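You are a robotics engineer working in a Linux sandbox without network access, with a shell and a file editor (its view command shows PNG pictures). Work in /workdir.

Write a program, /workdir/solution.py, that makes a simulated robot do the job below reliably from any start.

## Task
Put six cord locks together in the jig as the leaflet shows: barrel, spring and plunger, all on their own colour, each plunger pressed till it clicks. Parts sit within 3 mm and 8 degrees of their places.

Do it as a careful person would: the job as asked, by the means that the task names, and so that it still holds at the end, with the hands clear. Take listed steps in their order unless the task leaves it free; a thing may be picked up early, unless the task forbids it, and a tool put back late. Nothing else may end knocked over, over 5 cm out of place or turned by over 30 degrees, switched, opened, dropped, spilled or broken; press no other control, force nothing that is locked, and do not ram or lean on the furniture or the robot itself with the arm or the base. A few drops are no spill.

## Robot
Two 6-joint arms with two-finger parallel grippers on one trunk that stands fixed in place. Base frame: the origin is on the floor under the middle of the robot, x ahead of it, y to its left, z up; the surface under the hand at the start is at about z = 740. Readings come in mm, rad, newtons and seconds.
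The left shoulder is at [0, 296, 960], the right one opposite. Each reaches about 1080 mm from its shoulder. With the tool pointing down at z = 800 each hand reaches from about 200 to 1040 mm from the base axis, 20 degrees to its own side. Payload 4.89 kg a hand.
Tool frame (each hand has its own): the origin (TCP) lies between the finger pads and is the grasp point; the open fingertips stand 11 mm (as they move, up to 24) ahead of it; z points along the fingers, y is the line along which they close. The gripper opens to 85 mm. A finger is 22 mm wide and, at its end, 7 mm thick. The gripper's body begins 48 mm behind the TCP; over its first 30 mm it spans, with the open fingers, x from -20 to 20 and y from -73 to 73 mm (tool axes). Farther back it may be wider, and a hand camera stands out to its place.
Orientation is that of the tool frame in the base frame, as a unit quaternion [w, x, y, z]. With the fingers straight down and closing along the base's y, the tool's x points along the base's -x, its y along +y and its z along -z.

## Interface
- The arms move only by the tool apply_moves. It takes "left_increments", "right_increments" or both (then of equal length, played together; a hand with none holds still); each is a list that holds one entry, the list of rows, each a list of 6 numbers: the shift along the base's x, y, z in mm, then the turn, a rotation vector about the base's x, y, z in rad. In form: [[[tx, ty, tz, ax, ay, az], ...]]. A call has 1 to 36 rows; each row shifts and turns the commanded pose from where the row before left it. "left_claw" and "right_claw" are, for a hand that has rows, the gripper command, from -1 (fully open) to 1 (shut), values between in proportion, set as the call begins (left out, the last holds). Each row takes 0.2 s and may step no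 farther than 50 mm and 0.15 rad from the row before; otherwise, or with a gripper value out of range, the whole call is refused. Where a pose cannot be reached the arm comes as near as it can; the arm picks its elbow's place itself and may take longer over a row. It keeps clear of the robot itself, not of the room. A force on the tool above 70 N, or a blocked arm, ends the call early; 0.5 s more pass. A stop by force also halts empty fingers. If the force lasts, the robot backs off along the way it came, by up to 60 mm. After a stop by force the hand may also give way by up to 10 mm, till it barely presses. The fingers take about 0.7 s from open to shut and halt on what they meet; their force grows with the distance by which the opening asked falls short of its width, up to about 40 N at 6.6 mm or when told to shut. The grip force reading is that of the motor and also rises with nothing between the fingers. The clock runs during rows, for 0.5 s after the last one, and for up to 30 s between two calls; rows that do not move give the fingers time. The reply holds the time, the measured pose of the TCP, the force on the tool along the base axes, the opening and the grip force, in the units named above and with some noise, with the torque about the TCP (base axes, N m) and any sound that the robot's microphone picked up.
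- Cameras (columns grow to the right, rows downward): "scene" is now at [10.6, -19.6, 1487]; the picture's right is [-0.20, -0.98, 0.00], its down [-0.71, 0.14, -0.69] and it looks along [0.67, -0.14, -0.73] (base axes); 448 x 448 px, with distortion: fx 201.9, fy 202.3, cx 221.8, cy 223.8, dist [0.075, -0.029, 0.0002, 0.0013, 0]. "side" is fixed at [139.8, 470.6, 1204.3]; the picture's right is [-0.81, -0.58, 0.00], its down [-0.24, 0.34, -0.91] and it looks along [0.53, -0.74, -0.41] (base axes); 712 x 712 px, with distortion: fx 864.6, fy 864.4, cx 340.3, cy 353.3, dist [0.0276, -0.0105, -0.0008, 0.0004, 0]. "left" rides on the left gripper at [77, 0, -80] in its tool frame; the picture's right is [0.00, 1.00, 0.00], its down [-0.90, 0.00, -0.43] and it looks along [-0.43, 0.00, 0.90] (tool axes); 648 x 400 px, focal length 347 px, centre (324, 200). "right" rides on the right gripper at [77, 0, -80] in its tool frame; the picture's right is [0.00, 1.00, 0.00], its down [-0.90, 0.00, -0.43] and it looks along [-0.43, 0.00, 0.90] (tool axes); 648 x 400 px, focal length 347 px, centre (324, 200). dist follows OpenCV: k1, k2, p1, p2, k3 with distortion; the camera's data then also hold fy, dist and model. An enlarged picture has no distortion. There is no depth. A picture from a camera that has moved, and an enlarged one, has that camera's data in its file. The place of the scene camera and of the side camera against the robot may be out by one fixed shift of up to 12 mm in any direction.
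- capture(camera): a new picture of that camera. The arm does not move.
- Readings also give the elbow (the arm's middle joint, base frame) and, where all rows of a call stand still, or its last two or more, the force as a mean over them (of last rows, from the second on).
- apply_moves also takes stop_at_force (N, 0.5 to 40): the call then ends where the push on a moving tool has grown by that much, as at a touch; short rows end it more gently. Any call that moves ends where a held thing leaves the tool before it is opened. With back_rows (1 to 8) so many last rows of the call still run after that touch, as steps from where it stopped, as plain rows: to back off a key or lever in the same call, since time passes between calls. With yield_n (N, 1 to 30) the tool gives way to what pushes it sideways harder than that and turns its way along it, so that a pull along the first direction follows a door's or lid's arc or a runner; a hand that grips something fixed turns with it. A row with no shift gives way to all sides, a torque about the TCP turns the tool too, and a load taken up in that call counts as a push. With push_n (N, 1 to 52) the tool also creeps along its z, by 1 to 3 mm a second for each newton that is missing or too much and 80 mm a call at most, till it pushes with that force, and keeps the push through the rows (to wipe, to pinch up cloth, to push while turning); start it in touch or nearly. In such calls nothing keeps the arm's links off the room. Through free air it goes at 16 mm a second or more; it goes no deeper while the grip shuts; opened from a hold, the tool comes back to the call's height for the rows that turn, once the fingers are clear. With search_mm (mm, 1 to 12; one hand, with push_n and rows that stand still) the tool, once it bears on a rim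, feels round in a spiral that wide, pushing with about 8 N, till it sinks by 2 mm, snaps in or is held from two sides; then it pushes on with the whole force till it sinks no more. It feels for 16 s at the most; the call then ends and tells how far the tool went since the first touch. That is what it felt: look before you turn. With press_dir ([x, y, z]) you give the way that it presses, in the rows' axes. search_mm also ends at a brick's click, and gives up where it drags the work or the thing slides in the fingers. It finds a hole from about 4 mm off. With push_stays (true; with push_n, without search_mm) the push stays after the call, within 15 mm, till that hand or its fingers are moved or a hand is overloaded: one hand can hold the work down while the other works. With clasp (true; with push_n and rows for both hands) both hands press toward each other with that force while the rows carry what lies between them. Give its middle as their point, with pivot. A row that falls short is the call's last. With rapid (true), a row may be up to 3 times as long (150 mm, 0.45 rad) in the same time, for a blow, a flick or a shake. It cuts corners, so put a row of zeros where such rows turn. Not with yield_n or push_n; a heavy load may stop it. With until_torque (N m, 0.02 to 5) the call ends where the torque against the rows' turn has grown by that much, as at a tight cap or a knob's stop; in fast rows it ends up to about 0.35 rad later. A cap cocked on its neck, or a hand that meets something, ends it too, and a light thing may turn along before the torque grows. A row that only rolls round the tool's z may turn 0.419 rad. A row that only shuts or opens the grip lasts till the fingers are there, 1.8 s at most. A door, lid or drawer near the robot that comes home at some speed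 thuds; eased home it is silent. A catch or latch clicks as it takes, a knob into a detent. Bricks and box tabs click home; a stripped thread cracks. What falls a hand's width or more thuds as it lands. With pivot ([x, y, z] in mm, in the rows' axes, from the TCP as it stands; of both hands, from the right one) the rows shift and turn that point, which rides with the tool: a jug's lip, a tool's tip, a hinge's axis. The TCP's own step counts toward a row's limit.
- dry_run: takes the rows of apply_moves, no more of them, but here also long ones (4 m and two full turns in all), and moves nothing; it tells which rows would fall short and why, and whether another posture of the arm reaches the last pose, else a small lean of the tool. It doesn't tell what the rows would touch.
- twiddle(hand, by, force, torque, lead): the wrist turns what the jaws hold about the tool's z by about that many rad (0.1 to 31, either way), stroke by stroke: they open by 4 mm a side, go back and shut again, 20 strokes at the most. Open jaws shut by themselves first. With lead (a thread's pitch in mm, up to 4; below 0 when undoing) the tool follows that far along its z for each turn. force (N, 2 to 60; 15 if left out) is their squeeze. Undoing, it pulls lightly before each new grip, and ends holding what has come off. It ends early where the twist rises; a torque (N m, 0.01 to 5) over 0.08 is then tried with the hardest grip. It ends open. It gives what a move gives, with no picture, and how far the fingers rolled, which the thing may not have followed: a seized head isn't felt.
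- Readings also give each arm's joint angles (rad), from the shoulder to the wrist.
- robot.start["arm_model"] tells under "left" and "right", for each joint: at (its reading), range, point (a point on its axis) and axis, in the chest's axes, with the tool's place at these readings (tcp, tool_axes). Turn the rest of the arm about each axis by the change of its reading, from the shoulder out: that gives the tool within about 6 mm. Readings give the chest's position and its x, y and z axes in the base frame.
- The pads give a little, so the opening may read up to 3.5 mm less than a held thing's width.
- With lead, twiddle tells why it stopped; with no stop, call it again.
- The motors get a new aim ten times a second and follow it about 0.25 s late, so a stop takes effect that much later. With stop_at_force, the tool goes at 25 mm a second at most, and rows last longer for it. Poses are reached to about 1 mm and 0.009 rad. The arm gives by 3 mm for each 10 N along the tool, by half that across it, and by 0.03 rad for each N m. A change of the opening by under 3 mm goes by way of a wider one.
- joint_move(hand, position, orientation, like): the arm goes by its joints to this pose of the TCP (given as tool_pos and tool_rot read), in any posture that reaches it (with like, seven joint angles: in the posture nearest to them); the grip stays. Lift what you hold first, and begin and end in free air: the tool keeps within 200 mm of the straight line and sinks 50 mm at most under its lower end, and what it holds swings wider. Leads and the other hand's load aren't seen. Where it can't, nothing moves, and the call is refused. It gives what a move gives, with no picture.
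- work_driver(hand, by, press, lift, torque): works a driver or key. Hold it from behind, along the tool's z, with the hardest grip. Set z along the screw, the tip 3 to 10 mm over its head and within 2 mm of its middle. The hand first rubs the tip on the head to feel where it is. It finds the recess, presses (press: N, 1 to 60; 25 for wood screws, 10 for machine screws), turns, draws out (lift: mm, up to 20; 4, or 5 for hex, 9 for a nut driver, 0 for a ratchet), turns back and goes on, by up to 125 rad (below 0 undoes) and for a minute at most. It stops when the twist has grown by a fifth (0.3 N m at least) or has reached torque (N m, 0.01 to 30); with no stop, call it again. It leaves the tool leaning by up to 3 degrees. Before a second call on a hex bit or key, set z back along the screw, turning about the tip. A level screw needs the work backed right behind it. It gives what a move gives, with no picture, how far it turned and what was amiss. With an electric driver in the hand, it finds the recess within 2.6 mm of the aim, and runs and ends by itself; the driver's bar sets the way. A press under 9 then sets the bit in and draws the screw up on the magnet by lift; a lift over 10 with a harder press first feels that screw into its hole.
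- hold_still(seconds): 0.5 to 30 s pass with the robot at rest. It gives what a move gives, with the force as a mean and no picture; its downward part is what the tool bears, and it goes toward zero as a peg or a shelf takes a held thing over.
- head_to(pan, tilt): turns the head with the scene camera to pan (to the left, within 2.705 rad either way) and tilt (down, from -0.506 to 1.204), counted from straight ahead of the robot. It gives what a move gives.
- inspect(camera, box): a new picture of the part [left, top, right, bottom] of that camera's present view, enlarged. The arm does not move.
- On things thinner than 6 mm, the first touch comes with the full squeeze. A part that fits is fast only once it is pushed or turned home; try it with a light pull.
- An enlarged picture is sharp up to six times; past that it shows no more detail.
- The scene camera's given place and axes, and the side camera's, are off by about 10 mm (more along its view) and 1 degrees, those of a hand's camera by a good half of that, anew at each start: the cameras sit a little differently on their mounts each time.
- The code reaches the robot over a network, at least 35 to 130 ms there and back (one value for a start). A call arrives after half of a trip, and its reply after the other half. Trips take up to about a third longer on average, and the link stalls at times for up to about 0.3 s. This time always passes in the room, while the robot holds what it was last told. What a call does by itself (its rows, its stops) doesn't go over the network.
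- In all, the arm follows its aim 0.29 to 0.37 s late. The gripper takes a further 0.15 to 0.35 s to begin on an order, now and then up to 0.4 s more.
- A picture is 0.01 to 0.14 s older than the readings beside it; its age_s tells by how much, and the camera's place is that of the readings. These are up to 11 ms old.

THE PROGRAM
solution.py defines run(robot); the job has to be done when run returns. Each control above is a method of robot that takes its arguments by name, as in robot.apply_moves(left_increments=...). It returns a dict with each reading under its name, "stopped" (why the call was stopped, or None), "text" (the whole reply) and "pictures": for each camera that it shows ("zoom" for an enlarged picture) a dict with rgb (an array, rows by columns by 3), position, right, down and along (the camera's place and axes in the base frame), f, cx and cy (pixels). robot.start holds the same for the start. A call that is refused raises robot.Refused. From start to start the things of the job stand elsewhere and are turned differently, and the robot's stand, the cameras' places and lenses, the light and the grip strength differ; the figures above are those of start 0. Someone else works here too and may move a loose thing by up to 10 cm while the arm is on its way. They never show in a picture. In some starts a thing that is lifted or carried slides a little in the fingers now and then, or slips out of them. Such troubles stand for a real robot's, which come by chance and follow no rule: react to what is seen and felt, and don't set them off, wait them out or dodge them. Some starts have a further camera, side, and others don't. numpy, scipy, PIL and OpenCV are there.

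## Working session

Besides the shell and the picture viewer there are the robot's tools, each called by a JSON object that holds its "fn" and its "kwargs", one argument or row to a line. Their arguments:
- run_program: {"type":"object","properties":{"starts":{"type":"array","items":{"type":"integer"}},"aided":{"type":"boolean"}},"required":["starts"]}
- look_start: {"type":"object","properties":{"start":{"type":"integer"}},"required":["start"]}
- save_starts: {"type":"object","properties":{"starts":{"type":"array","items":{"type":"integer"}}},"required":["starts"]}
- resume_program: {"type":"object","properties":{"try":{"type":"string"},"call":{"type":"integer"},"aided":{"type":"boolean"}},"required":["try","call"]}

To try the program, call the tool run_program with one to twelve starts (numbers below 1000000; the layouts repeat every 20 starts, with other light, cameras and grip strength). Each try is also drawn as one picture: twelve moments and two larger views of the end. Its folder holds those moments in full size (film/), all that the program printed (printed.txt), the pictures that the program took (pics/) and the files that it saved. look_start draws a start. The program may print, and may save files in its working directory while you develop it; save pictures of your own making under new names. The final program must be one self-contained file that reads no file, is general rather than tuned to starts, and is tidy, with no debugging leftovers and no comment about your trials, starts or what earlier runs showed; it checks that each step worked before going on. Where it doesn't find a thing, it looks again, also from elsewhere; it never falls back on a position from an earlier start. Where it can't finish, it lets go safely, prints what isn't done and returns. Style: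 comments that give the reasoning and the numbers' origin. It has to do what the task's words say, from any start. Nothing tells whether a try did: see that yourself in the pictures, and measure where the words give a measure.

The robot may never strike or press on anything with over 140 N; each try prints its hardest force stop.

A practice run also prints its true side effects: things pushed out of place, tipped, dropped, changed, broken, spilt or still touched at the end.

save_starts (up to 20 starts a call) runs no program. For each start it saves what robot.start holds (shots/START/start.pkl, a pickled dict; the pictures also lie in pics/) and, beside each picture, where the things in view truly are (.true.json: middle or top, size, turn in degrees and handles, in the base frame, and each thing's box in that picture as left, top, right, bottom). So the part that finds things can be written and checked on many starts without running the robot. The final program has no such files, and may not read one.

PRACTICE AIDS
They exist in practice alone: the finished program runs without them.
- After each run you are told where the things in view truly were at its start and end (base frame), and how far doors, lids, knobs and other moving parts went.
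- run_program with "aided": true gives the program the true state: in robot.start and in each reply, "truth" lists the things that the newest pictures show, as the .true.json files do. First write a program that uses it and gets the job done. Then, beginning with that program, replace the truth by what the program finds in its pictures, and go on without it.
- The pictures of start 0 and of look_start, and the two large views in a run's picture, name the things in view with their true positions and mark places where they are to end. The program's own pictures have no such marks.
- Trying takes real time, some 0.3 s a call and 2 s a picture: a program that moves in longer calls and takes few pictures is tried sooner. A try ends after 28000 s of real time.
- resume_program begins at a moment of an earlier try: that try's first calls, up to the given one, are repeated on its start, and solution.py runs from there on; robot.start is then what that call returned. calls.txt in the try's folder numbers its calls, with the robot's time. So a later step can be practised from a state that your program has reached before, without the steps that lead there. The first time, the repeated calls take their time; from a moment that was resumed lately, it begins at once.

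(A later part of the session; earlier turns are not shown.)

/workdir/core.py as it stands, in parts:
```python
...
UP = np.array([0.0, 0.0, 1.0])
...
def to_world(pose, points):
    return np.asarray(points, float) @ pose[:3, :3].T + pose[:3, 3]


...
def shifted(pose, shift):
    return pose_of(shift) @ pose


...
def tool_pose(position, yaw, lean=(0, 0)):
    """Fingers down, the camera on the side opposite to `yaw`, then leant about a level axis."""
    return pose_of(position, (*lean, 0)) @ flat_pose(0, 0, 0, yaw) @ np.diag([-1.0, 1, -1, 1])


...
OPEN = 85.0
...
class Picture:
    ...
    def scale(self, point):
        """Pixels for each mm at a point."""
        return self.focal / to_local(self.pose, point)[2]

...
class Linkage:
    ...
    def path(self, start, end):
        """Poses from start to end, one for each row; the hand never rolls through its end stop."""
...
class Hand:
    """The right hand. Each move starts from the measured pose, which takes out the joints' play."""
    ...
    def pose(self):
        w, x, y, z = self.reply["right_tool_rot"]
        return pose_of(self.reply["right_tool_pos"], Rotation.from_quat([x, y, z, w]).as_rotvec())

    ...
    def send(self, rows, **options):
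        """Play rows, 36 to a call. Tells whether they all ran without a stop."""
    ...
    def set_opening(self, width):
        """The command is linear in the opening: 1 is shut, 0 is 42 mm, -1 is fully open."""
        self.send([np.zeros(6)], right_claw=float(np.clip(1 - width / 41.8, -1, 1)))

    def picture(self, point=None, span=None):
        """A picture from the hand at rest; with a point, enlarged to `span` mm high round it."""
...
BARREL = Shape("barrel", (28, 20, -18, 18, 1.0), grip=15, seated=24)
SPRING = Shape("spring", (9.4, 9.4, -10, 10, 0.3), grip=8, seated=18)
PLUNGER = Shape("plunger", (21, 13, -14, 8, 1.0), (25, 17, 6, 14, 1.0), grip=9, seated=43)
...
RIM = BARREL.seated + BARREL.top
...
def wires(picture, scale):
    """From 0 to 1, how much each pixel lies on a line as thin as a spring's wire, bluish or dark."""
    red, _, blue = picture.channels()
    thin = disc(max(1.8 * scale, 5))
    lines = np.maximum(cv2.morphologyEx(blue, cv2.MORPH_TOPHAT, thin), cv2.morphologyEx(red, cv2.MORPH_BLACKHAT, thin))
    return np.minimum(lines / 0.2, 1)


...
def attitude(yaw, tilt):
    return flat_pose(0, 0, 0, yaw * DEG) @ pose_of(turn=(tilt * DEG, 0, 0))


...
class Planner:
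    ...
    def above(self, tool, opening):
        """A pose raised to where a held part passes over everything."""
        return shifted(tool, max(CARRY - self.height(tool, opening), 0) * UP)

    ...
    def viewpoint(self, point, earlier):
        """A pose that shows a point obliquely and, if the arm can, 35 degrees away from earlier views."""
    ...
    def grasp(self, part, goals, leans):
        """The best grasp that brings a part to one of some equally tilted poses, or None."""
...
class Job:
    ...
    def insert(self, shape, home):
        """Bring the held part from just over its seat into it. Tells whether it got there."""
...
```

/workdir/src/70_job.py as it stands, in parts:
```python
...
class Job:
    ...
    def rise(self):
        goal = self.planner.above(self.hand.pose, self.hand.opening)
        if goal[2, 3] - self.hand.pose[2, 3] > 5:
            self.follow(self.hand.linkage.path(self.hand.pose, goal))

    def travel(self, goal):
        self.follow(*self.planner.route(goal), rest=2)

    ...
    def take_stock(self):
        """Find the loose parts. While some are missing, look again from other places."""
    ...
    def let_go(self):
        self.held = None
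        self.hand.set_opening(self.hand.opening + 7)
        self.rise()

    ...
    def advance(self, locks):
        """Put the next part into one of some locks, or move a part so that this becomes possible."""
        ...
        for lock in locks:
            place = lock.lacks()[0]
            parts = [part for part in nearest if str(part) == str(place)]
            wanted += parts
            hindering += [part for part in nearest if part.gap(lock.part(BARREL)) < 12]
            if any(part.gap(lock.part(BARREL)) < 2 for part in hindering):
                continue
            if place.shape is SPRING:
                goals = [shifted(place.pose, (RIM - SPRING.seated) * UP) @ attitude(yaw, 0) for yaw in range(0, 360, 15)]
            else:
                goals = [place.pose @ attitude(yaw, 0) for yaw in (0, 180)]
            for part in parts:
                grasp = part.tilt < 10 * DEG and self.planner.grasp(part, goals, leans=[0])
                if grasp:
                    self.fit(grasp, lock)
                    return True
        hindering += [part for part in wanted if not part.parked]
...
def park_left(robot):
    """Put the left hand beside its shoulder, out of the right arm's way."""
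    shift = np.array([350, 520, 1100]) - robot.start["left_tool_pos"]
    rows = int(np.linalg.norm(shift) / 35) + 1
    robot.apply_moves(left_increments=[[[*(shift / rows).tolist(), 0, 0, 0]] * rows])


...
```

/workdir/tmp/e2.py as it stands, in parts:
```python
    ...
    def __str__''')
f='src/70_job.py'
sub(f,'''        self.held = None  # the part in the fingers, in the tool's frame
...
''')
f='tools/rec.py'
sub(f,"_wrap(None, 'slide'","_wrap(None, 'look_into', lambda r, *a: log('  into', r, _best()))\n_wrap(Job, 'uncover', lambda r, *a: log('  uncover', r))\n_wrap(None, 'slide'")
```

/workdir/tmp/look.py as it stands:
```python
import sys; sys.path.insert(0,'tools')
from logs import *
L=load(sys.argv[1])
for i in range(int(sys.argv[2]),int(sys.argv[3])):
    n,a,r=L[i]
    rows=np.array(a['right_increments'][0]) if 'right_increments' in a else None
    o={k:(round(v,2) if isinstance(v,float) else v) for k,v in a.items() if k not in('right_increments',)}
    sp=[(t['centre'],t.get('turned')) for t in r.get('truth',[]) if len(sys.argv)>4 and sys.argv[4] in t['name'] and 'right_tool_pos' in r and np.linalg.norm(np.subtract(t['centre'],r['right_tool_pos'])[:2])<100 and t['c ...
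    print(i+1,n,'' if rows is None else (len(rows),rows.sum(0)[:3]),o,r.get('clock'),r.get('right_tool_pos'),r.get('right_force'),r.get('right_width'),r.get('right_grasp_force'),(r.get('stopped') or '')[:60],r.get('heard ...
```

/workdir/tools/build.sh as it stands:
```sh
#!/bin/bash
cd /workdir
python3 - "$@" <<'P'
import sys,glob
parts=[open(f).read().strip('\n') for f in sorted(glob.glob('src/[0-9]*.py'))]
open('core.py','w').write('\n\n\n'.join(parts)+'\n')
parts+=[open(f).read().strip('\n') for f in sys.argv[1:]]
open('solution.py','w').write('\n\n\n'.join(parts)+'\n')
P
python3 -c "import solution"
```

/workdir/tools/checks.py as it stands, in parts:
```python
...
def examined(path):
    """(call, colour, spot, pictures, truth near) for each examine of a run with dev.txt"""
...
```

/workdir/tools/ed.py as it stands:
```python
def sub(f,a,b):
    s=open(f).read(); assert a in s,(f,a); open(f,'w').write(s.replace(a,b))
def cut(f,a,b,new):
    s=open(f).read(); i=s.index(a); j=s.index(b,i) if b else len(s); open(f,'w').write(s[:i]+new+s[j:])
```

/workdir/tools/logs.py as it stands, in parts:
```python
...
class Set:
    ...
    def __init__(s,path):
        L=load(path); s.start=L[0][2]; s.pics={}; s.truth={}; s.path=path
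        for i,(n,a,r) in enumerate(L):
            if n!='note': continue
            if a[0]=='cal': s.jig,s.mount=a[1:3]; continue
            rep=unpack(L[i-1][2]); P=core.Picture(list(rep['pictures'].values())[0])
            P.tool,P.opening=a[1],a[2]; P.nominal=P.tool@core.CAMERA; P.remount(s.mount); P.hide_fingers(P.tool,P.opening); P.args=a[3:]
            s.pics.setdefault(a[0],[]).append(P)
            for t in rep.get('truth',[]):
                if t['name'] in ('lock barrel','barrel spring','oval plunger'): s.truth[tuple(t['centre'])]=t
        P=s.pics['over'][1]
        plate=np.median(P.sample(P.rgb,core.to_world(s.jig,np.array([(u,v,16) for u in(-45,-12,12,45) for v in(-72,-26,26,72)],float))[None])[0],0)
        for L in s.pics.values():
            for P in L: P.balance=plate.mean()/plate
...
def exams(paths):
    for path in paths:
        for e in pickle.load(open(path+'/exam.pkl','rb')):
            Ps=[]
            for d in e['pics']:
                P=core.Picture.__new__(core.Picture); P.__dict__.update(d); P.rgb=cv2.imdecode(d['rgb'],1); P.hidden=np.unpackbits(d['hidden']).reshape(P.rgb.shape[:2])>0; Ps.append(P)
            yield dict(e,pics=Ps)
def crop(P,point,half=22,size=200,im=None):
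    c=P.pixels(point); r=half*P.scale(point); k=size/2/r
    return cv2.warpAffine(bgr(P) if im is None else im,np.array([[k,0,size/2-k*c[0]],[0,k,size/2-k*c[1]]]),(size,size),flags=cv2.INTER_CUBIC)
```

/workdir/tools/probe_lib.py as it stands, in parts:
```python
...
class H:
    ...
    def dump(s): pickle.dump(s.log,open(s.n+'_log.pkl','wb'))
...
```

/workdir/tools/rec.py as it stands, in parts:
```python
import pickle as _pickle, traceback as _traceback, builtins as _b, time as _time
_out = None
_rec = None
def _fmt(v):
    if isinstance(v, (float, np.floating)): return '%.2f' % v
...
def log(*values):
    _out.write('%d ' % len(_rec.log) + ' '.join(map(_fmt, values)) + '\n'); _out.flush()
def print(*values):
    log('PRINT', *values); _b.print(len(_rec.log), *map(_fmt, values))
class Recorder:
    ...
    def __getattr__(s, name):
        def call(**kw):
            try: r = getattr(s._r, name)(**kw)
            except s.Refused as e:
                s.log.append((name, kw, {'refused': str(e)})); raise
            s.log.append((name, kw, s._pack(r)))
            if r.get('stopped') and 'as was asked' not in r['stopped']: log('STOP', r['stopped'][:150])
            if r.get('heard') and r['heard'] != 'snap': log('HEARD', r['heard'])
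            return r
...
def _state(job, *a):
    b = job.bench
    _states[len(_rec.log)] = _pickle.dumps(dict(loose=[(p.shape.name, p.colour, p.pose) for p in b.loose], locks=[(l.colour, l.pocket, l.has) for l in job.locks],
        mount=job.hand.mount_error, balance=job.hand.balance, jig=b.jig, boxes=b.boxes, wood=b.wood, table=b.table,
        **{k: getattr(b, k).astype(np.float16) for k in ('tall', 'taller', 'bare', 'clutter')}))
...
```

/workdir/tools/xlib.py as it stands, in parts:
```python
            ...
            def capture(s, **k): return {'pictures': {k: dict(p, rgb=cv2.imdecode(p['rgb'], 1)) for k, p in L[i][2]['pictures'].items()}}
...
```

View /workdir/tmp/b1.png

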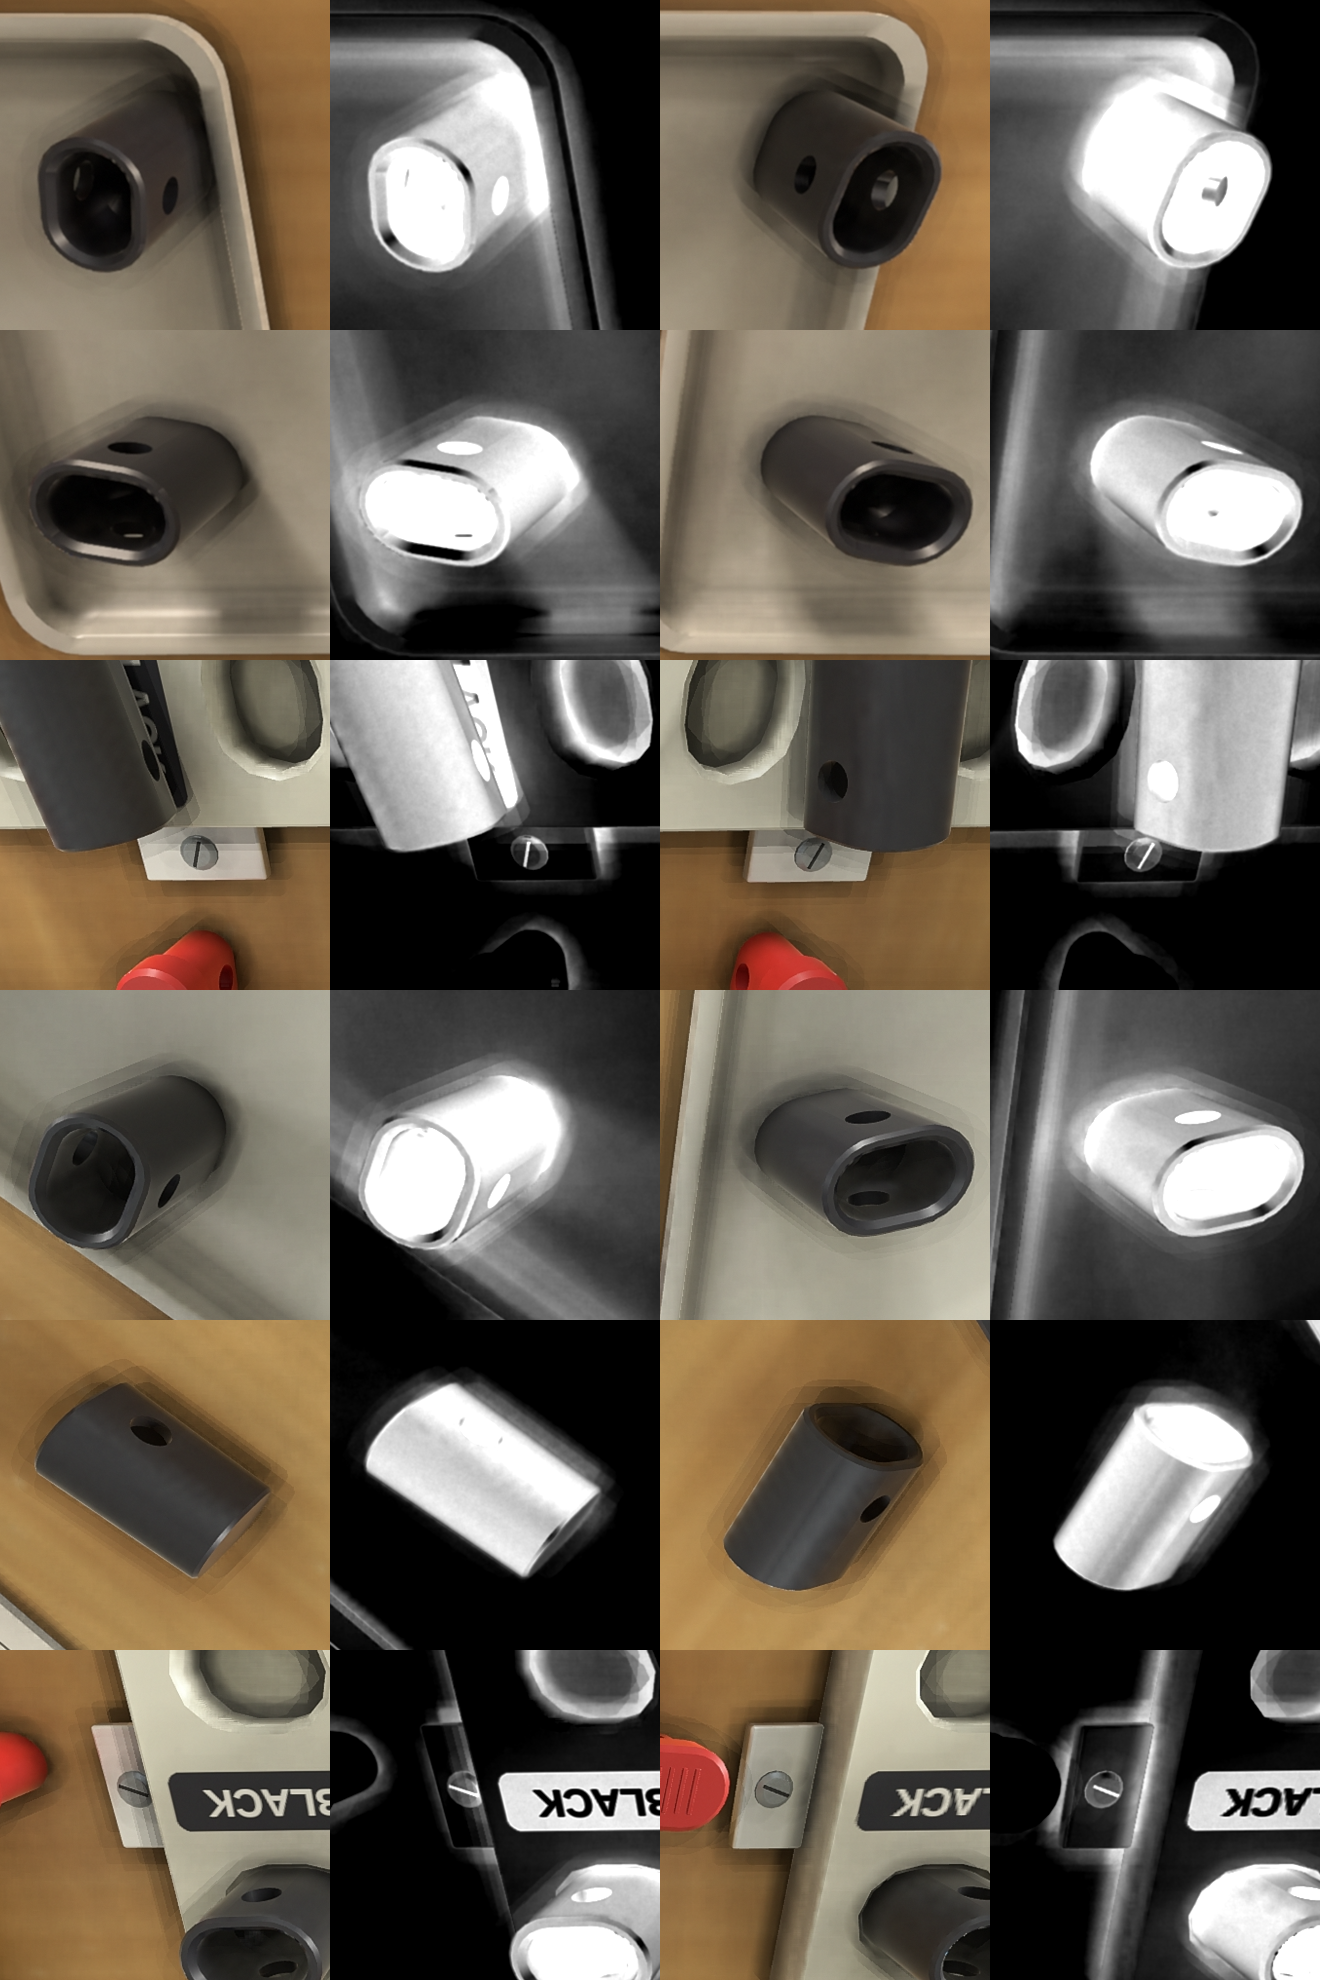

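```bash
cd /workdir && cut -c1-170 runs/017_start17/dev.txt | grep -v "None 0.[0-3]" | sed -n 19,125p
```

```text
135 examine steel [475.0 -342.2 752.3] -> steel spring [476.3 -341.2 750.3] t0 y0.0 0.66
135 stock [] 18 boxes 3
135 pick black barrel [619.5 -163.7 758.3] t0 y129.7 lean [0.1 -0.1] hold [0.0 0.0 27.2] 20 34 to black barrel [669.0 -332.1 764.3] t0 y90.0
138   confirm black barrel [619.5 -163.7 758.3] t0 y129.7 -> [-0.0 -0.1 -0.0] 0.69
143   held [-0.5 0.0 27.1] 20.20
150   slide 0.00
151   insert True [-0.3 -0.3 -0.1] [0.2 0.0 1.5] 20.20 
155   confirm black barrel [669.0 -332.1 764.3] t0 y90.0 -> [-0.4 0.0 0.0] 0.89
155   into nothing 0.00
155 pick black barrel [600.3 -100.0 762.1] t0 y-48.9 lean [0.1 -0.1] hold [-0.0 0.0 27.2] 20 34 to black barrel [721.0 -332.1 764.3] t0 y-90.0
158   confirm black barrel [600.3 -100.0 762.1] t0 y-48.9 -> [-0.2 0.0 0.0] 0.50
162   held [-0.8 0.0 27.7] 20.00
165 PRINT Looking again, as the black barrel has slipped.
168   confirm black barrel [669.0 -332.1 764.3] t0 y90.0 -> [-0.4 0.2 0.0] 0.94
168   into nothing 0.00
209 examine black [726.8 177.9 752.3] -> None 0.40
221 examine black [667.0 -278.1 752.3] -> None 0.40
225 examine black [719.0 -226.1 752.3] -> None 0.41
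257 examine black [693.0 -362.1 752.3] -> None 0.43
309 examine black [667.0 -278.1 752.3] -> None 0.42
313 examine black [719.0 -226.1 752.3] -> None 0.44
353 examine black [693.0 -362.1 752.3] -> None 0.43
458 stock ['black barrel'] 16 boxes 3
458 pick blue barrel [464.9 -278.7 758.3] t0 y39.6 lean [-0.0 -0.0] hold [0.1 0.0 27.2] 20 34 to blue barrel [669.0 -280.1 764.3] t0 y90.0
461   confirm blue barrel [464.9 -278.7 758.3] t0 y39.6 -> [-0.2 -0.2 -0.0] 1.00
466 PRINT Looking again, as the blue barrel is not in the fingers.
470   confirm black barrel [669.0 -332.1 764.3] t0 y90.0 -> [-0.5 0.2 0.0] 0.86
470   into nothing 0.00
499 examine blue [503.0 -298.1 752.3] -> blue barrel [502.0 -300.4 758.3] t0 y43.1 0.92
527 examine black [667.0 -278.1 752.3] -> None 0.41
531 examine black [719.0 -226.1 752.3] -> None 0.40
559 examine black [693.0 -362.1 752.3] -> None 0.41
615 examine black [667.0 -278.1 752.3] -> None 0.46
631 examine black [726.8 177.9 752.3] -> None 0.42
655 examine black [728.8 201.9 752.3] -> None 0.41
663 examine black [693.0 -362.1 752.3] -> None 0.41
748 examine black [693.0 -362.1 752.3] -> None 0.41
760 examine black [513.0 -310.1 752.3] -> black barrel [501.8 -300.4 758.3] t0 y35.8 0.67
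760 stock ['blue barrel'] 16 boxes 3
760 pick black barrel [501.8 -300.4 758.3] t0 y35.8 lean [0.1 0.1] hold [0.0 0.0 27.2] 20 34 to black barrel [721.0 -332.1 764.3] t0 y90.0
763   confirm black barrel [501.8 -300.4 758.3] t0 y35.8 -> [0.1 -0.1 0.0] 0.57
766   held [0.1 0.0 27.0] 20.80
773   slide 0.71
774   insert True [0.1 0.1 0.2] [0.0 -0.3 1.7] 20.00 
784   uncover False
784 PRINT Looking again, as the black barrel is not in its place.
787   confirm black barrel [669.0 -332.1 764.3] t0 y90.0 -> [-0.2 0.3 -0.0] 0.93
787   into nothing 0.00
816 examine blue [721.0 -332.1 752.3] -> blue barrel [721.3 -331.8 764.6] t0 y92.3 0.76
840 examine black [667.0 -278.1 752.3] -> None 0.47
876 examine black [693.0 -362.1 752.3] -> None 0.40
940 examine black [726.8 177.9 752.3] -> None 0.40
968 examine black [693.0 -362.1 752.3] -> None 0.41
976 examine black [707.0 -344.1 752.3] -> None 0.40
980 examine black [712.8 203.9 752.3] -> None 0.41
1065 examine black [679.0 -362.1 752.3] -> None 0.46
1081 stock ['black barrel'] 16 boxes 3
1081 pick blue barrel [721.3 -331.8 764.6] t0 y92.3 lean [0.0 -0.0] hold [0.0 0.0 27.2] 20 34 to blue barrel [669.0 -280.1 764.3] t0 y90.0
1084   confirm blue barrel [721.3 -331.8 764.6] t0 y92.3 -> [-0.1 -0.1 -0.0] 0.76
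1088   held [-0.2 0.0 27.0] 20.40
1093   slide 0.00
1094   insert True [-0.1 0.5 0.2] [0.9 0.3 0.6] 19.90 
1098   confirm blue barrel [669.0 -280.1 764.3] t0 y90.0 -> [-0.4 0.1 0.0] 1.00
1098   into nothing 0.00
1098 pick blue barrel [716.3 69.2 758.3] t0 y93.4 lean [0.0 -0.0] hold [0.0 0.0 27.2] 20 34 to blue barrel [721.0 -280.1 764.3] t0 y90.0
1101   confirm blue barrel [716.3 69.2 758.3] t0 y93.4 -> [-0.2 -0.2 -0.0] 0.94
1106   held [-0.5 0.0 26.8] 20.20
1110 PRINT Looking again, as something is in the hand's way.
1121 examine blue [814.8 -160.0 758.5] -> blue barrel [814.7 -159.7 758.3] t0 y88.6 0.88
1124   confirm black barrel [669.0 -332.1 764.3] t0 y90.0 -> [-0.1 0.2 -0.0] 0.90
1124   into nothing 0.00
1126   confirm blue barrel [669.0 -280.1 764.3] t0 y90.0 -> [0.0 0.5 0.0] 1.00
1126   into nothing 0.00
1167 examine black [726.8 177.9 752.3] -> None 0.41
1271 examine black [719.0 -226.1 752.3] -> None 0.40
1303 examine black [693.0 -362.1 752.3] -> None 0.40
1311 examine black [683.0 -350.1 752.3] -> None 0.50
1315 examine black [683.0 -312.1 752.3] -> black barrel [686.0 -331.9 755.8] t90 y-0.0 0.55
1315 stock [] 16 boxes 3
1315 pick blue barrel [814.7 -159.7 758.3] t0 y88.6 lean [-0.0 -0.1] hold [0.0 0.0 27.2] 20 34 to blue barrel [721.0 -280.1 764.3] t0 y90.0
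1318   confirm blue barrel [814.7 -159.7 758.3] t0 y88.6 -> [0.3 -0.0 -0.0] 0.88
1322   held [0.1 0.0 27.8] 20.00
1326 PRINT Looking again, as something is in the hand's way.
1337 examine blue [834.9 -259.8 754.4] -> blue barrel [834.9 -259.9 758.3] t0 y90.2 0.97
1340   confirm black barrel [669.0 -332.1 764.3] t0 y90.0 -> [-0.4 0.1 -0.0] 0.93
1340   into nothing 0.00
1342   confirm blue barrel [669.0 -280.1 764.3] t0 y90.0 -> [-0.2 0.5 0.0] 1.00
1342   into nothing 0.00
1367 stock [] 16 boxes 3
1367 pick blue barrel [834.9 -259.9 758.3] t0 y90.2 lean [0.0 -0.1] hold [0.0 -0.0 27.2] 20 34 to blue barrel [721.0 -280.1 764.3] t0 y90.0
1370   confirm blue barrel [834.9 -259.9 758.3] t0 y90.2 -> [-0.2 -0.0 -0.0] 0.97
1374   held [0.6 0.0 26.9] 20.00
1378 PRINT Looking again, as something is in the hand's way.
1389 examine blue [816.1 -171.6 758.2] -> blue barrel [815.9 -171.7 758.3] t0 y91.3 1.00
1392   confirm black barrel [669.0 -332.1 764.3] t0 y90.0 -> [-0.3 0.1 0.0] 0.93
1392   into nothing 0.00
1394   confirm blue barrel [669.0 -280.1 764.3] t0 y90.0 -> [-0.3 0.3 0.0] 1.00
1394   into nothing 0.00
1419 stock [] 16 boxes 3
1419 pick blue barrel [815.9 -171.7 758.3] t0 y91.3 lean [0.0 -0.0] hold [0.1 0.0 27.2] 20 34 to blue barrel [721.0 -280.1 764.3] t0 y90.0
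1422   confirm blue barrel [815.9 -171.7 758.3] t0 y91.3 -> [0.0 -0.1 -0.0] 0.89
1427   held [0.8 0.0 26.6] 20.20
1431 PRINT Looking again, as something is in the hand's way.
1442 examine blue [835.3 -261.7 758.4] -> blue barrel [835.6 -261.3 758.3] t0 y89.8 1.00
1445   confirm black barrel [669.0 -332.1 764.3] t0 y90.0 -> [-0.4 0.1 -0.0] 0.92
1445   into nothing 0.00
1447   confirm blue barrel [669.0 -280.1 764.3] t0 y90.0 -> [-0.2 0.4 0.0] 1.00
```

View /workdir/runs/017_start17/film.png

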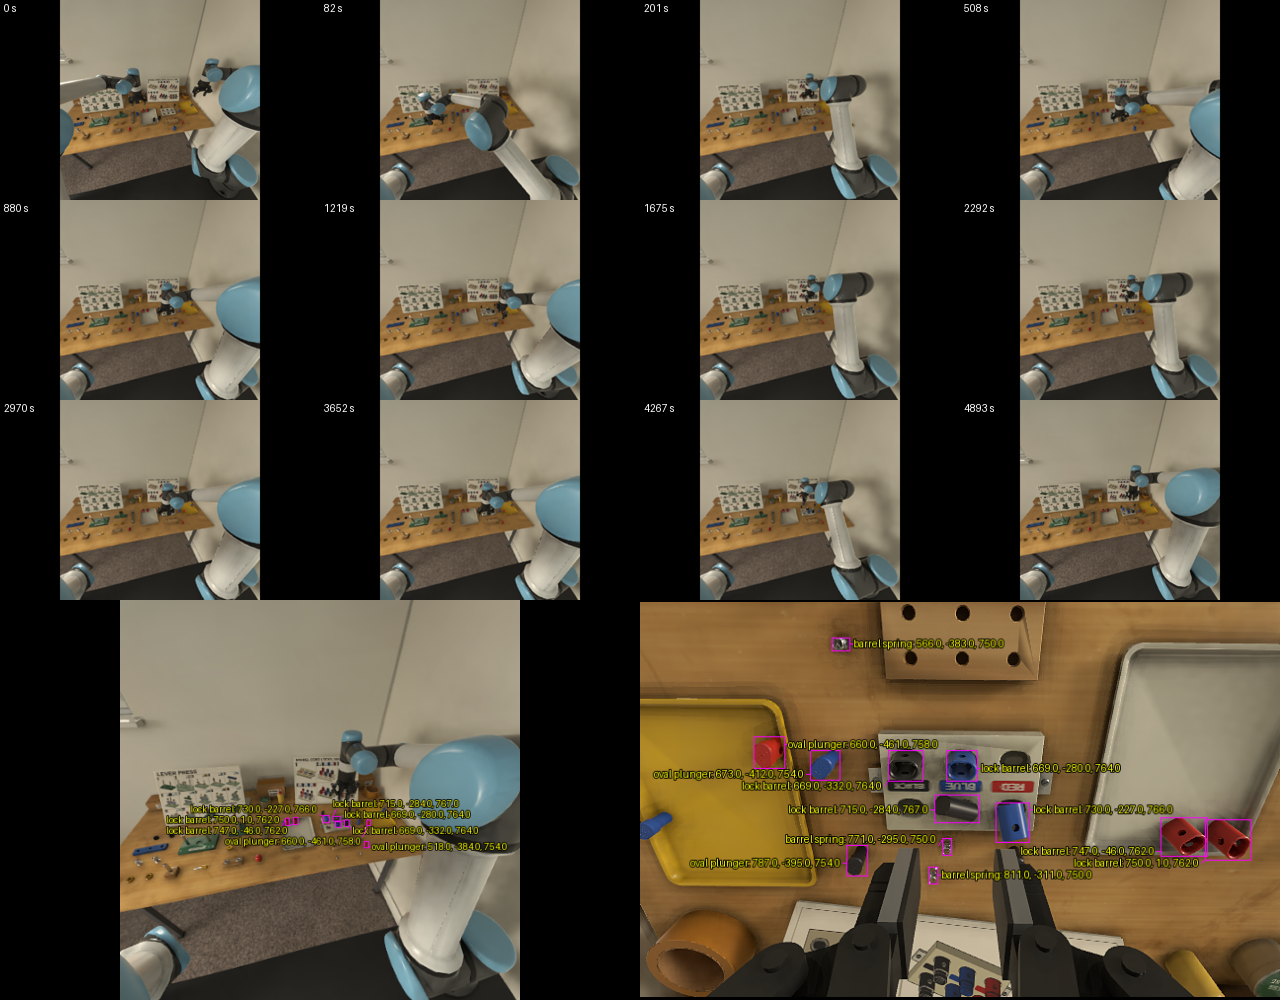

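```bash
cd /workdir && cut -c1-150 runs/017_start17/dev.txt | sed -n 33,62p; echo; grep -n -B3 -A1 PRINT runs/017_start15/dev.txt | cut -c1-170 | head -30; grep "examine steel" runs/017_start15/dev.txt | cut -c1-120 | head -24; python3 tmp/look.py runs/017_start17 161 165; python3 tmp/look.py runs/017_start5 138 142
```

```text
162   held [-0.8 0.0 27.7] 20.00
165 PRINT Looking again, as the black barrel has slipped.
168   confirm black barrel [669.0 -332.1 764.3] t0 y90.0 -> [-0.4 0.2 0.0] 0.94
168   into nothing 0.00
197 examine black [748.8 218.0 752.3] -> None 0.25
201 examine black [719.0 -290.1 752.3] -> None 0.30
205 examine black [721.0 -330.1 752.3] -> None 0.34
209 examine black [726.8 177.9 752.3] -> None 0.40
213 examine black [748.8 112.0 752.3] -> None 0.18
217 examine black [718.8 111.9 752.3] -> None 0.23
221 examine black [667.0 -278.1 752.3] -> None 0.40
225 examine black [719.0 -226.1 752.3] -> None 0.41
229 examine black [667.0 -226.1 752.3] -> None 0.36
233 examine black [732.9 18.0 752.3] -> None 0.22
237 examine black [628.8 111.9 752.3] -> None 0.33
241 examine black [762.9 -16.0 752.3] -> None 0.25
245 examine black [652.8 111.9 752.3] -> None 0.29
249 examine black [760.9 -68.0 752.3] -> None 0.20
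253 examine black [578.9 17.9 752.3] -> None 0.19
257 examine black [693.0 -362.1 752.3] -> None 0.43
261 examine black [858.8 218.0 752.3] -> None 0.21
265 examine black [552.8 217.9 752.3] -> None 0.23
293 examine black [750.8 218.0 752.3] -> None 0.24
297 examine black [713.0 -296.1 752.3] -> None 0.35
301 examine black [719.0 -330.1 752.3] -> None 0.35
305 examine black [744.8 110.0 752.3] -> None 0.18
309 examine black [667.0 -278.1 752.3] -> None 0.42
313 examine black [719.0 -226.1 752.3] -> None 0.44
317 examine black [667.0 -226.1 752.3] -> None 0.36
321 examine black [714.8 111.9 752.3] -> None 0.18

83-344   into nothing 0.00
84-344 pick steel spring [751.8 -263.3 755.3] t0 y0.0 lean [0.0 -0.0] hold [0.0 0.0 29.2] 9.40 23.40 to steel spring [719.1 -232.2 782.6] t0 y0.1
85-347   confirm steel spring [751.8 -263.3 755.3] t0 y0.0 -> None 0.32
86:347 PRINT Looking again, as the steel spring is no longer where it was.
87-350   confirm black barrel [719.1 -232.2 764.6] t0 y90.1 -> [0.3 -0.1 0.0] 0.88
--
115-473 stock [] 12 boxes 3
116-473 pick steel spring [752.1 -263.3 754.9] t0 y0.0 lean [0.0 -0.0] hold [0.0 0.0 29.2] 9.40 23.40 to steel spring [719.1 -232.2 782.6] t0 y0.1
117-476   confirm steel spring [752.1 -263.3 754.9] t0 y0.0 -> None 0.26
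118:476 PRINT Looking again, as the steel spring is no longer where it was.
119-479   confirm black barrel [719.1 -232.2 764.6] t0 y90.1 -> [0.3 -0.3 0.0] 0.81
--
373-1636   confirm steel spring [564.1 -10.1 750.6] t0 y0.0 -> [-0.1 0.1 0.0] 0.78
374-1641   held [0.1 0.0 24.2] 9.70
375-1652 examine steel [885.3 -88.6 750.3] -> steel spring [885.3 -88.3 750.6] t0 y0.0 0.74
376:1654 PRINT Not done: the spring of a black lock, the plunger of a black lock, the spring of a black lock, the plunger of a black lock, the spring of a blue lock, the 
113 examine steel [573.4 -444.4 752.6] -> steel spring [573.1 -444.7 750.6] t0 y0.0 0.76
117 examine steel [629.2 -292.3 752.6] -> steel spring [630.2 -292.0 750.6] t0 y0.0 0.73
121 examine steel [554.9 -84.4 752.6] -> steel spring [555.2 -85.4 750.6] t0 y0.0 0.78
125 examine steel [575.1 -274.3 752.6] -> steel spring [574.6 -275.3 750.6] t0 y0.0 0.76
129 examine steel [517.3 -356.4 752.6] -> steel spring [517.3 -355.1 750.6] t0 y0.0 0.78
133 examine steel [753.1 -264.1 752.6] -> None 0.23
137 examine steel [757.0 -182.1 752.6] -> None 0.20
142 examine steel [670.5 221.8 752.6] -> None 0.24
146 examine steel [756.9 -130.1 752.6] -> None 0.26
150 examine steel [733.0 -176.1 752.6] -> None 0.19
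154 examine steel [757.1 -236.1 752.6] -> None 0.22
158 examine steel [744.9 -92.1 752.6] -> None 0.23
163 examine steel [802.5 230.0 752.6] -> None 0.21
167 examine steel [745.0 -184.1 752.6] -> None 0.25
171 examine steel [746.9 -124.1 752.6] -> None 0.25
175 examine steel [745.1 -236.1 752.6] -> None 0.22
179 examine steel [745.1 -224.1 752.6] -> None 0.23
183 examine steel [538.6 103.6 752.6] -> None 0.25
187 examine steel [931.0 -203.9 752.6] -> None 0.19
191 examine steel [618.6 99.7 752.6] -> None 0.20
219 examine steel [753.1 -262.1 752.6] -> steel spring [751.8 -263.3 755.3] t0 y0.0 0.38
389 examine steel [753.1 -264.1 752.6] -> None 0.34
393 examine steel [950.9 -65.8 752.6] -> None 0.19
397 examine steel [745.0 -174.1 752.6] -> None 0.28
162 apply_moves (1, array([0., 0., 0.])) {'right_claw': 1.0} 307.6 [600.4, -100.9, 789.8] [-1.2, -0.4, 0.4] 20.0 31.2   []
163 inspect  {'camera': 'right', 'box': [192, 185, 449, 344]} None None None None None   []
164 apply_moves (2, array([ 0.  ,  0.  , 62.79])) {} 308.9 [599.7, -99.9, 852.2] [0.3, -0.2, -0.6] 20.0 30.8   []
165 apply_moves (10, array([ 121.33, -232.95,    0.31])) {} 311.7 [722.4, -334.5, 851.5] [0.3, -0.6, 0.0] 0.0 24.1   []
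139 apply_moves (1, array([0., 0., 0.])) {'right_claw': 1.0} 250.9 [706.2, -86.5, 785.2] [0.5, 0.0, 1.0] 20.2 35.7   []
140 inspect  {'camera': 'right', 'box': [174, 175, 456, 349]} None None None None None   []
141 apply_moves (2, array([ 0.  ,  0.  , 67.37])) {} 252.1 [705.9, -87.4, 852.8] [0.6, -0.5, -0.5] 20.2 35.5   []
142 apply_moves (13, array([ -87.15, -144.4 ,   -0.22])) {} 255.7 [618.4, -229.6, 852.3] [-0.3, 0.5, 0.2] 0.0 29.0 stopped in row 13 (right hand): the held thing left the tool  []
```

```bash
cd /workdir && for r in runs/017_start*; do echo -n "$r: "; grep -h "examine black" $r/dev.txt | grep -v None | head -4 | awk '{printf "%s ", $NF}'; echo -n " | "; grep -h "confirm black" $r/dev.txt | head -12| awk '{printf "%s ", $NF}'; echo -n " | steel ";  grep -h "examine steel" $r/dev.txt | grep -v None | head -6 | awk '{printf "%s ", $NF}'; echo; done; grep -c "slide inf" runs/017_start*/dev.txt | grep -v ":0"; nproc; free -g | head -2; du -sh runs; df -h /workdir | tail -1
```

```text
runs/017_start12: 0.64 0.83 0.70 0.83  | 0.71 0.93 0.74 0.96 0.79 0.76 0.83 0.78  | steel 0.68 0.60 0.66 0.65 0.65 0.66 
runs/017_start13: 0.86 0.87 0.69 0.79  | 0.65 0.97 0.71 0.86 0.92 0.90 0.96 0.75  | steel 0.76 0.74 0.75 0.77 0.74 0.75 
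runs/017_start14: 0.85 0.92 0.88 0.84  | 0.74 0.96 0.76 0.85 0.89 0.86 0.94 0.88  | steel 0.73 0.70 0.71 0.74 0.43 0.65 
runs/017_start15: 0.89 0.84 0.86 0.88  | 0.71 0.92 0.69 0.75 0.88 0.82 0.81 0.78 0.92 0.93 0.79 0.79  | steel 0.76 0.73 0.78 0.76 0.78 0.38 
runs/017_start16: 0.76 0.88 0.88 0.81  | 0.74 0.79 0.88 0.62 0.76 0.83 0.97 0.74 0.94 0.65 0.86 1.00  | steel 0.73 0.75 0.73 0.73 0.75 0.73 
runs/017_start17: 0.63 0.76 0.85 0.91  | 0.69 0.89 0.50 0.94 0.86 0.57 0.28 0.93 0.90 0.93 0.93 0.92  | steel 0.74 0.69 0.61 0.67 0.66 0.66 
runs/017_start18: 0.66 0.64 0.92 0.82  | 0.54 0.88 0.74 0.94 0.75 0.83 0.94 0.92 0.93 0.83  | steel 0.72 0.80 0.80 0.77 0.80 0.78 
runs/017_start19: 0.75 0.82 0.84 0.87  | 0.72 0.93 0.69 0.82 0.93 0.90 0.90 0.90  | steel 0.78 0.79 0.73 0.69 0.67 0.69 
runs/017_start3: 0.87 0.87 0.65 0.88  | 0.78 0.67 0.76 0.76 0.97 0.69 0.70 0.93 0.85 0.70 0.93 0.93  | steel 0.71 0.65 0.62 0.70 0.65 0.51 
runs/017_start5: 0.73 0.76 0.89 0.89  | 0.65 0.79 0.74 0.69 0.75 0.78 0.54 0.85 0.53 0.74 0.92 0.69  | steel 0.71 0.65 0.70 0.72 0.62 0.67 
runs/017_start7: 0.51 0.66 0.78 0.80  | 0.69 0.86 0.43 0.92 0.42 0.88 0.40 0.83 0.42 0.83 0.42 0.83  | steel 0.71 0.66 0.43 0.60 0.72 0.67 
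runs/017_start8: 0.72 0.78 0.81 0.79  | 0.61 0.96 0.76 0.97 0.97 0.90 0.99 0.90  | steel 0.60 0.57 0.59 0.67 0.62 0.69 
runs/017_start5/dev.txt:2
2
               total        used        free      shared  buff/cache   available
Mem:               3           0           2           0           1           3
5.9G	runs
/dev/vda        252G  7.7G   74G  10% /
```

```bash
cd /workdir && cat > tmp/b2.py <<'E'
import sys; sys.path.insert(0,'tools')
from checks import *
rows=[]
for run,f in (('15',lambda e:e['call'] in (133,219)),('7',lambda e:e['call']==119),('14',lambda e:e['result'].endswith('0.43') and e['colour']=='steel')):
    for e in examined('runs/017_start'+run):
        if f(e):
            print(run,e['call'],e['truth'],e['result'])
            row=[]
            for P in e['pics']:
                l=core.wires(P,P.scale(e['spot']))
                row+=[crop(P,e['spot']+(0,0,3),20,330),crop(P,e['spot']+(0,0,3),20,330,cv2.cvtColor((l*255).astype(np.uint8),cv2.COLOR_GRAY2BGR))]
            rows.append(np.hstack(row))
        if e['call']>220: break
cv2.imwrite('tmp/b1.png',np.vstack(rows[:4]))
E
python3 tmp/b2.py
```

```text
15 133 {'name': 'barrel spring', 'centre': [752.0, -263.0, 754.0], 'size': [10.0, 9.0, 20.0], 'yaw': 25.0, 'tilt': 0, 'foot_top_z': [744.0, 764.0]} None 0.23
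15 219 {'name': 'barrel spring', 'centre': [752.0, -263.0, 754.0], 'size': [10.0, 9.0, 20.0], 'yaw': 25.0, 'tilt': 0, 'foot_top_z': [744.0, 764.0]} steel spring [751.8 -263.3 755.3] t0 y0.0 0.38
7 119 {'name': 'barrel spring', 'centre': [556.0, -314.0, 750.0], 'size': [10.0, 9.0, 20.0], 'yaw': -75.0, 'tilt': 0, 'foot_top_z': [740.0, 760.0]} steel spring [556.4 -313.5 749.6] t0 y0.0 0.43
14 127 {'name': 'barrel spring', 'centre': [622.0, -234.0, 756.0], 'size': [10.0, 9.0, 20.0], 'yaw': 67.0, 'tilt': 0, 'foot_top_z': [746.0, 766.0]} steel spring [622.1 -234.1 756.4] t0 y0.0 0.43
```

View /workdir/tmp/b1.png

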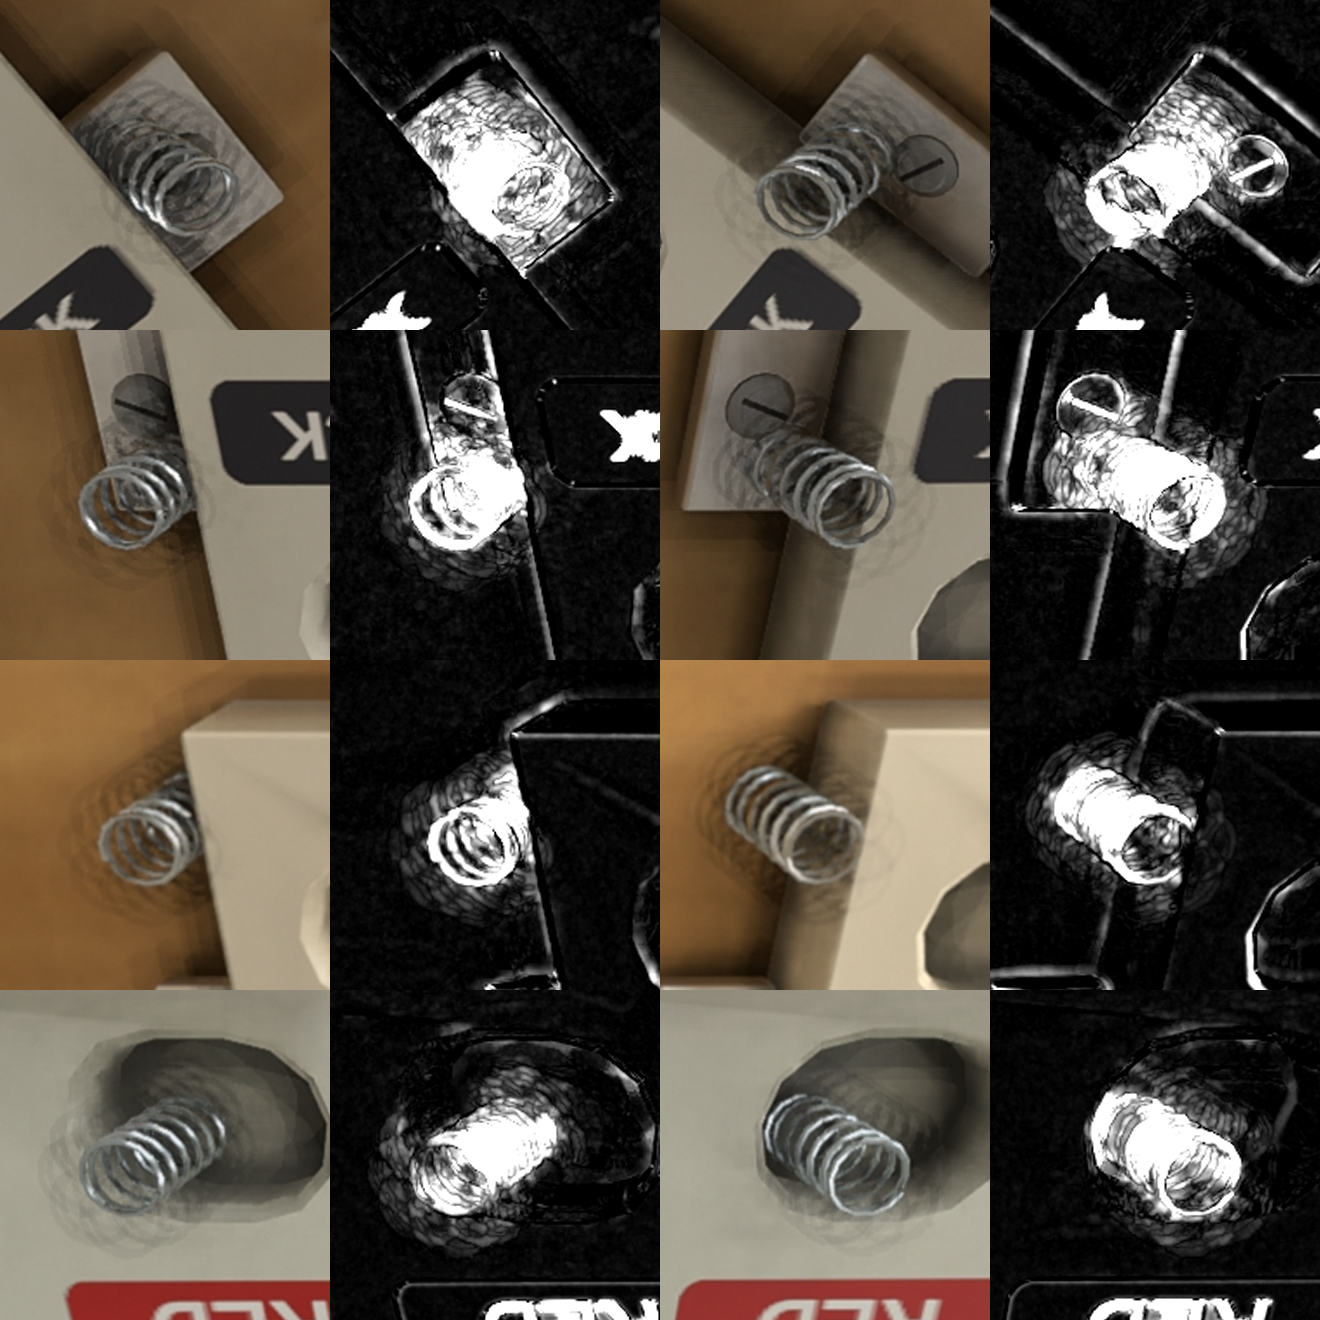

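```bash
cd /workdir && python3 - <<'E'
import sys; sys.path.insert(0,'tools')
from ed import *
sub('src/70_job.py',"goals = [shifted(place.pose, (RIM - SPRING.seated) * UP) @ attitude(yaw, 0) for yaw in range(0, 360, 15)]",
 "goals = [shifted(lock.pocket, (RIM + 4) * UP) @ attitude(yaw, 0) for yaw in range(0, 360, 15)]")
sub('tools/rec.py',"        def call(**kw):\n","        def call(**kw):\n            if len(s.log) > _CAP: raise RuntimeError('dev cap on calls')\n")
sub('tools/rec.py',"_out = None\n","_out = None\n_CAP = 1400\n")
E
cat > tmp/x3.py <<'E'
def _pack_pic(P):
    d = dict(P.__dict__); d['rgb'] = cv2.imencode('.png', P.rgb, [cv2.IMWRITE_PNG_COMPRESSION, 1])[1]; d['hidden'] = np.packbits(P.hidden); return d
def _truth(job):
    r = job.hand.robot.capture(camera='right'); return [t for t in r.get('truth', []) if t['name'] in ('lock barrel', 'barrel spring', 'oval plunger')]
def _run(robot):
    park_left(robot); job = Job(Hand(robot)); job.take_stock(); hand, bench = job.hand, job.bench
    rng = np.random.default_rng(int(abs(hand.mount_error[0]) * 1e5)); out = []; dropped = []
    mode = rng.integers(2) if False else int(robot.start['clock'] * 0 + rng.integers(2))
    seat = rng.integers(0, 4) if mode == 0 else 6
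    log('mode', mode, seat)
    def attempt(f):
        try: return f()
        except Missed as m:
            print('missed', m); job.held = None
            try: job.let_go(); hand.set_opening(OPEN)
            except Missed: pass
    for lock in [job.locks[k] for k in rng.permutation(6)[:seat]]: attempt(lambda: job.advance([lock]))
    pool = [p for p in bench.loose if p.tilt < 0.1]
    pick = lambda shape, n: [p for p in (pool[k] for k in rng.permutation(len(pool))) if p.shape is shape][:n]
    todo = pick(BARREL, 5) + pick(PLUNGER, 2) if mode == 0 else pick(SPRING, 4) + pick(PLUNGER, 5)
    def views(t, part, tag):
        spot = np.r_[np.array(t['centre'][:2]) + rng.uniform(-5, 5, 2), bench.height + 12]; pics = []
        hand.set_opening(OPEN)
        for _ in range(4):
            tool = job.planner.viewpoint(spot, pics)
            if tool is None: break
            job.travel(tool); pics.append(hand.picture(spot, 110))
        out.append(dict(colour=part.colour, shape=part.shape.name, spot=spot, truth=t, all=_truth(job), pics=[_pack_pic(P) for P in pics], jig=bench.jig, seated=[(p.shape.name, p.colour, p.pose) for p in bench.seated]))
        log('dropped', part, t['centre'], t['tilt'], t['yaw'])
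    def drop(part):
        g = job.planner.grasp(part, [shifted(bench.jig, 80 * UP) @ attitude(y, 0) for y in (90, -90)], [0])
        if not g: return
        job.rise(); hand.set_opening(OPEN); job.travel(tool_pose(to_world(bench.jig, (-60, 0, 260)), 0)); before = _truth(job)
        if not any(np.linalg.norm(np.subtract(t['centre'], part.middle)) < 5 for t in before):
            job.travel(job.planner.above(part.pose @ g.hold, OPEN))
            if not any(np.linalg.norm(np.subtract(t['centre'], part.middle)) < 5 for t in _truth(job)): return
        job.pick(g); job.rise()
        end = shifted(job.planner.above(g.goal @ g.hold, 20), np.r_[rng.uniform(-45, 45), rng.uniform(-80, 80), 0]); end[2, 3] = hand.pose[2, 3]
        v = rng.normal(size=2); v = np.r_[v / np.linalg.norm(v) * rng.choice([0, 10, 25]), 0]
        job.travel(shifted(end, -2 * v)); job.held = None
        hand.send([np.r_[v, 0, 0, 0]] * 4, right_claw=-1); hand.send([np.zeros(6)] * 8)
        job.travel(tool_pose(to_world(bench.jig, (-60, 0, 260)), 0))
        new = [t for t in _truth(job) if part.shape.name in t['name'] and not any(np.linalg.norm(np.subtract(t['centre'], b['centre'])) < 4 for b in before)]
        if new: views(min(new, key=lambda t: np.linalg.norm(np.subtract(t['centre'], end[:3, 3]))), part, 'drop'); dropped.append(out[-1]['truth'])
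        else: log('lost', part)
    for part in todo: attempt(lambda: drop(part))
    survey = job.survey((0, 0, 0), 0); job.travel(tool_pose(to_world(bench.jig, (-60, 0, 260)), 0))
    _pickle.dump(out, open('exam.pkl', 'wb')); _pickle.dump(dict(pics=[_pack_pic(P) for P in survey], truth=_truth(job), seated=[(p.shape.name, p.colour, p.pose) for p in bench.seated]), open('survey.pkl', 'wb'))
    _state(job)
E
tools/build.sh tools/rec.py tmp/x3.py
```

```text
(no output)
```

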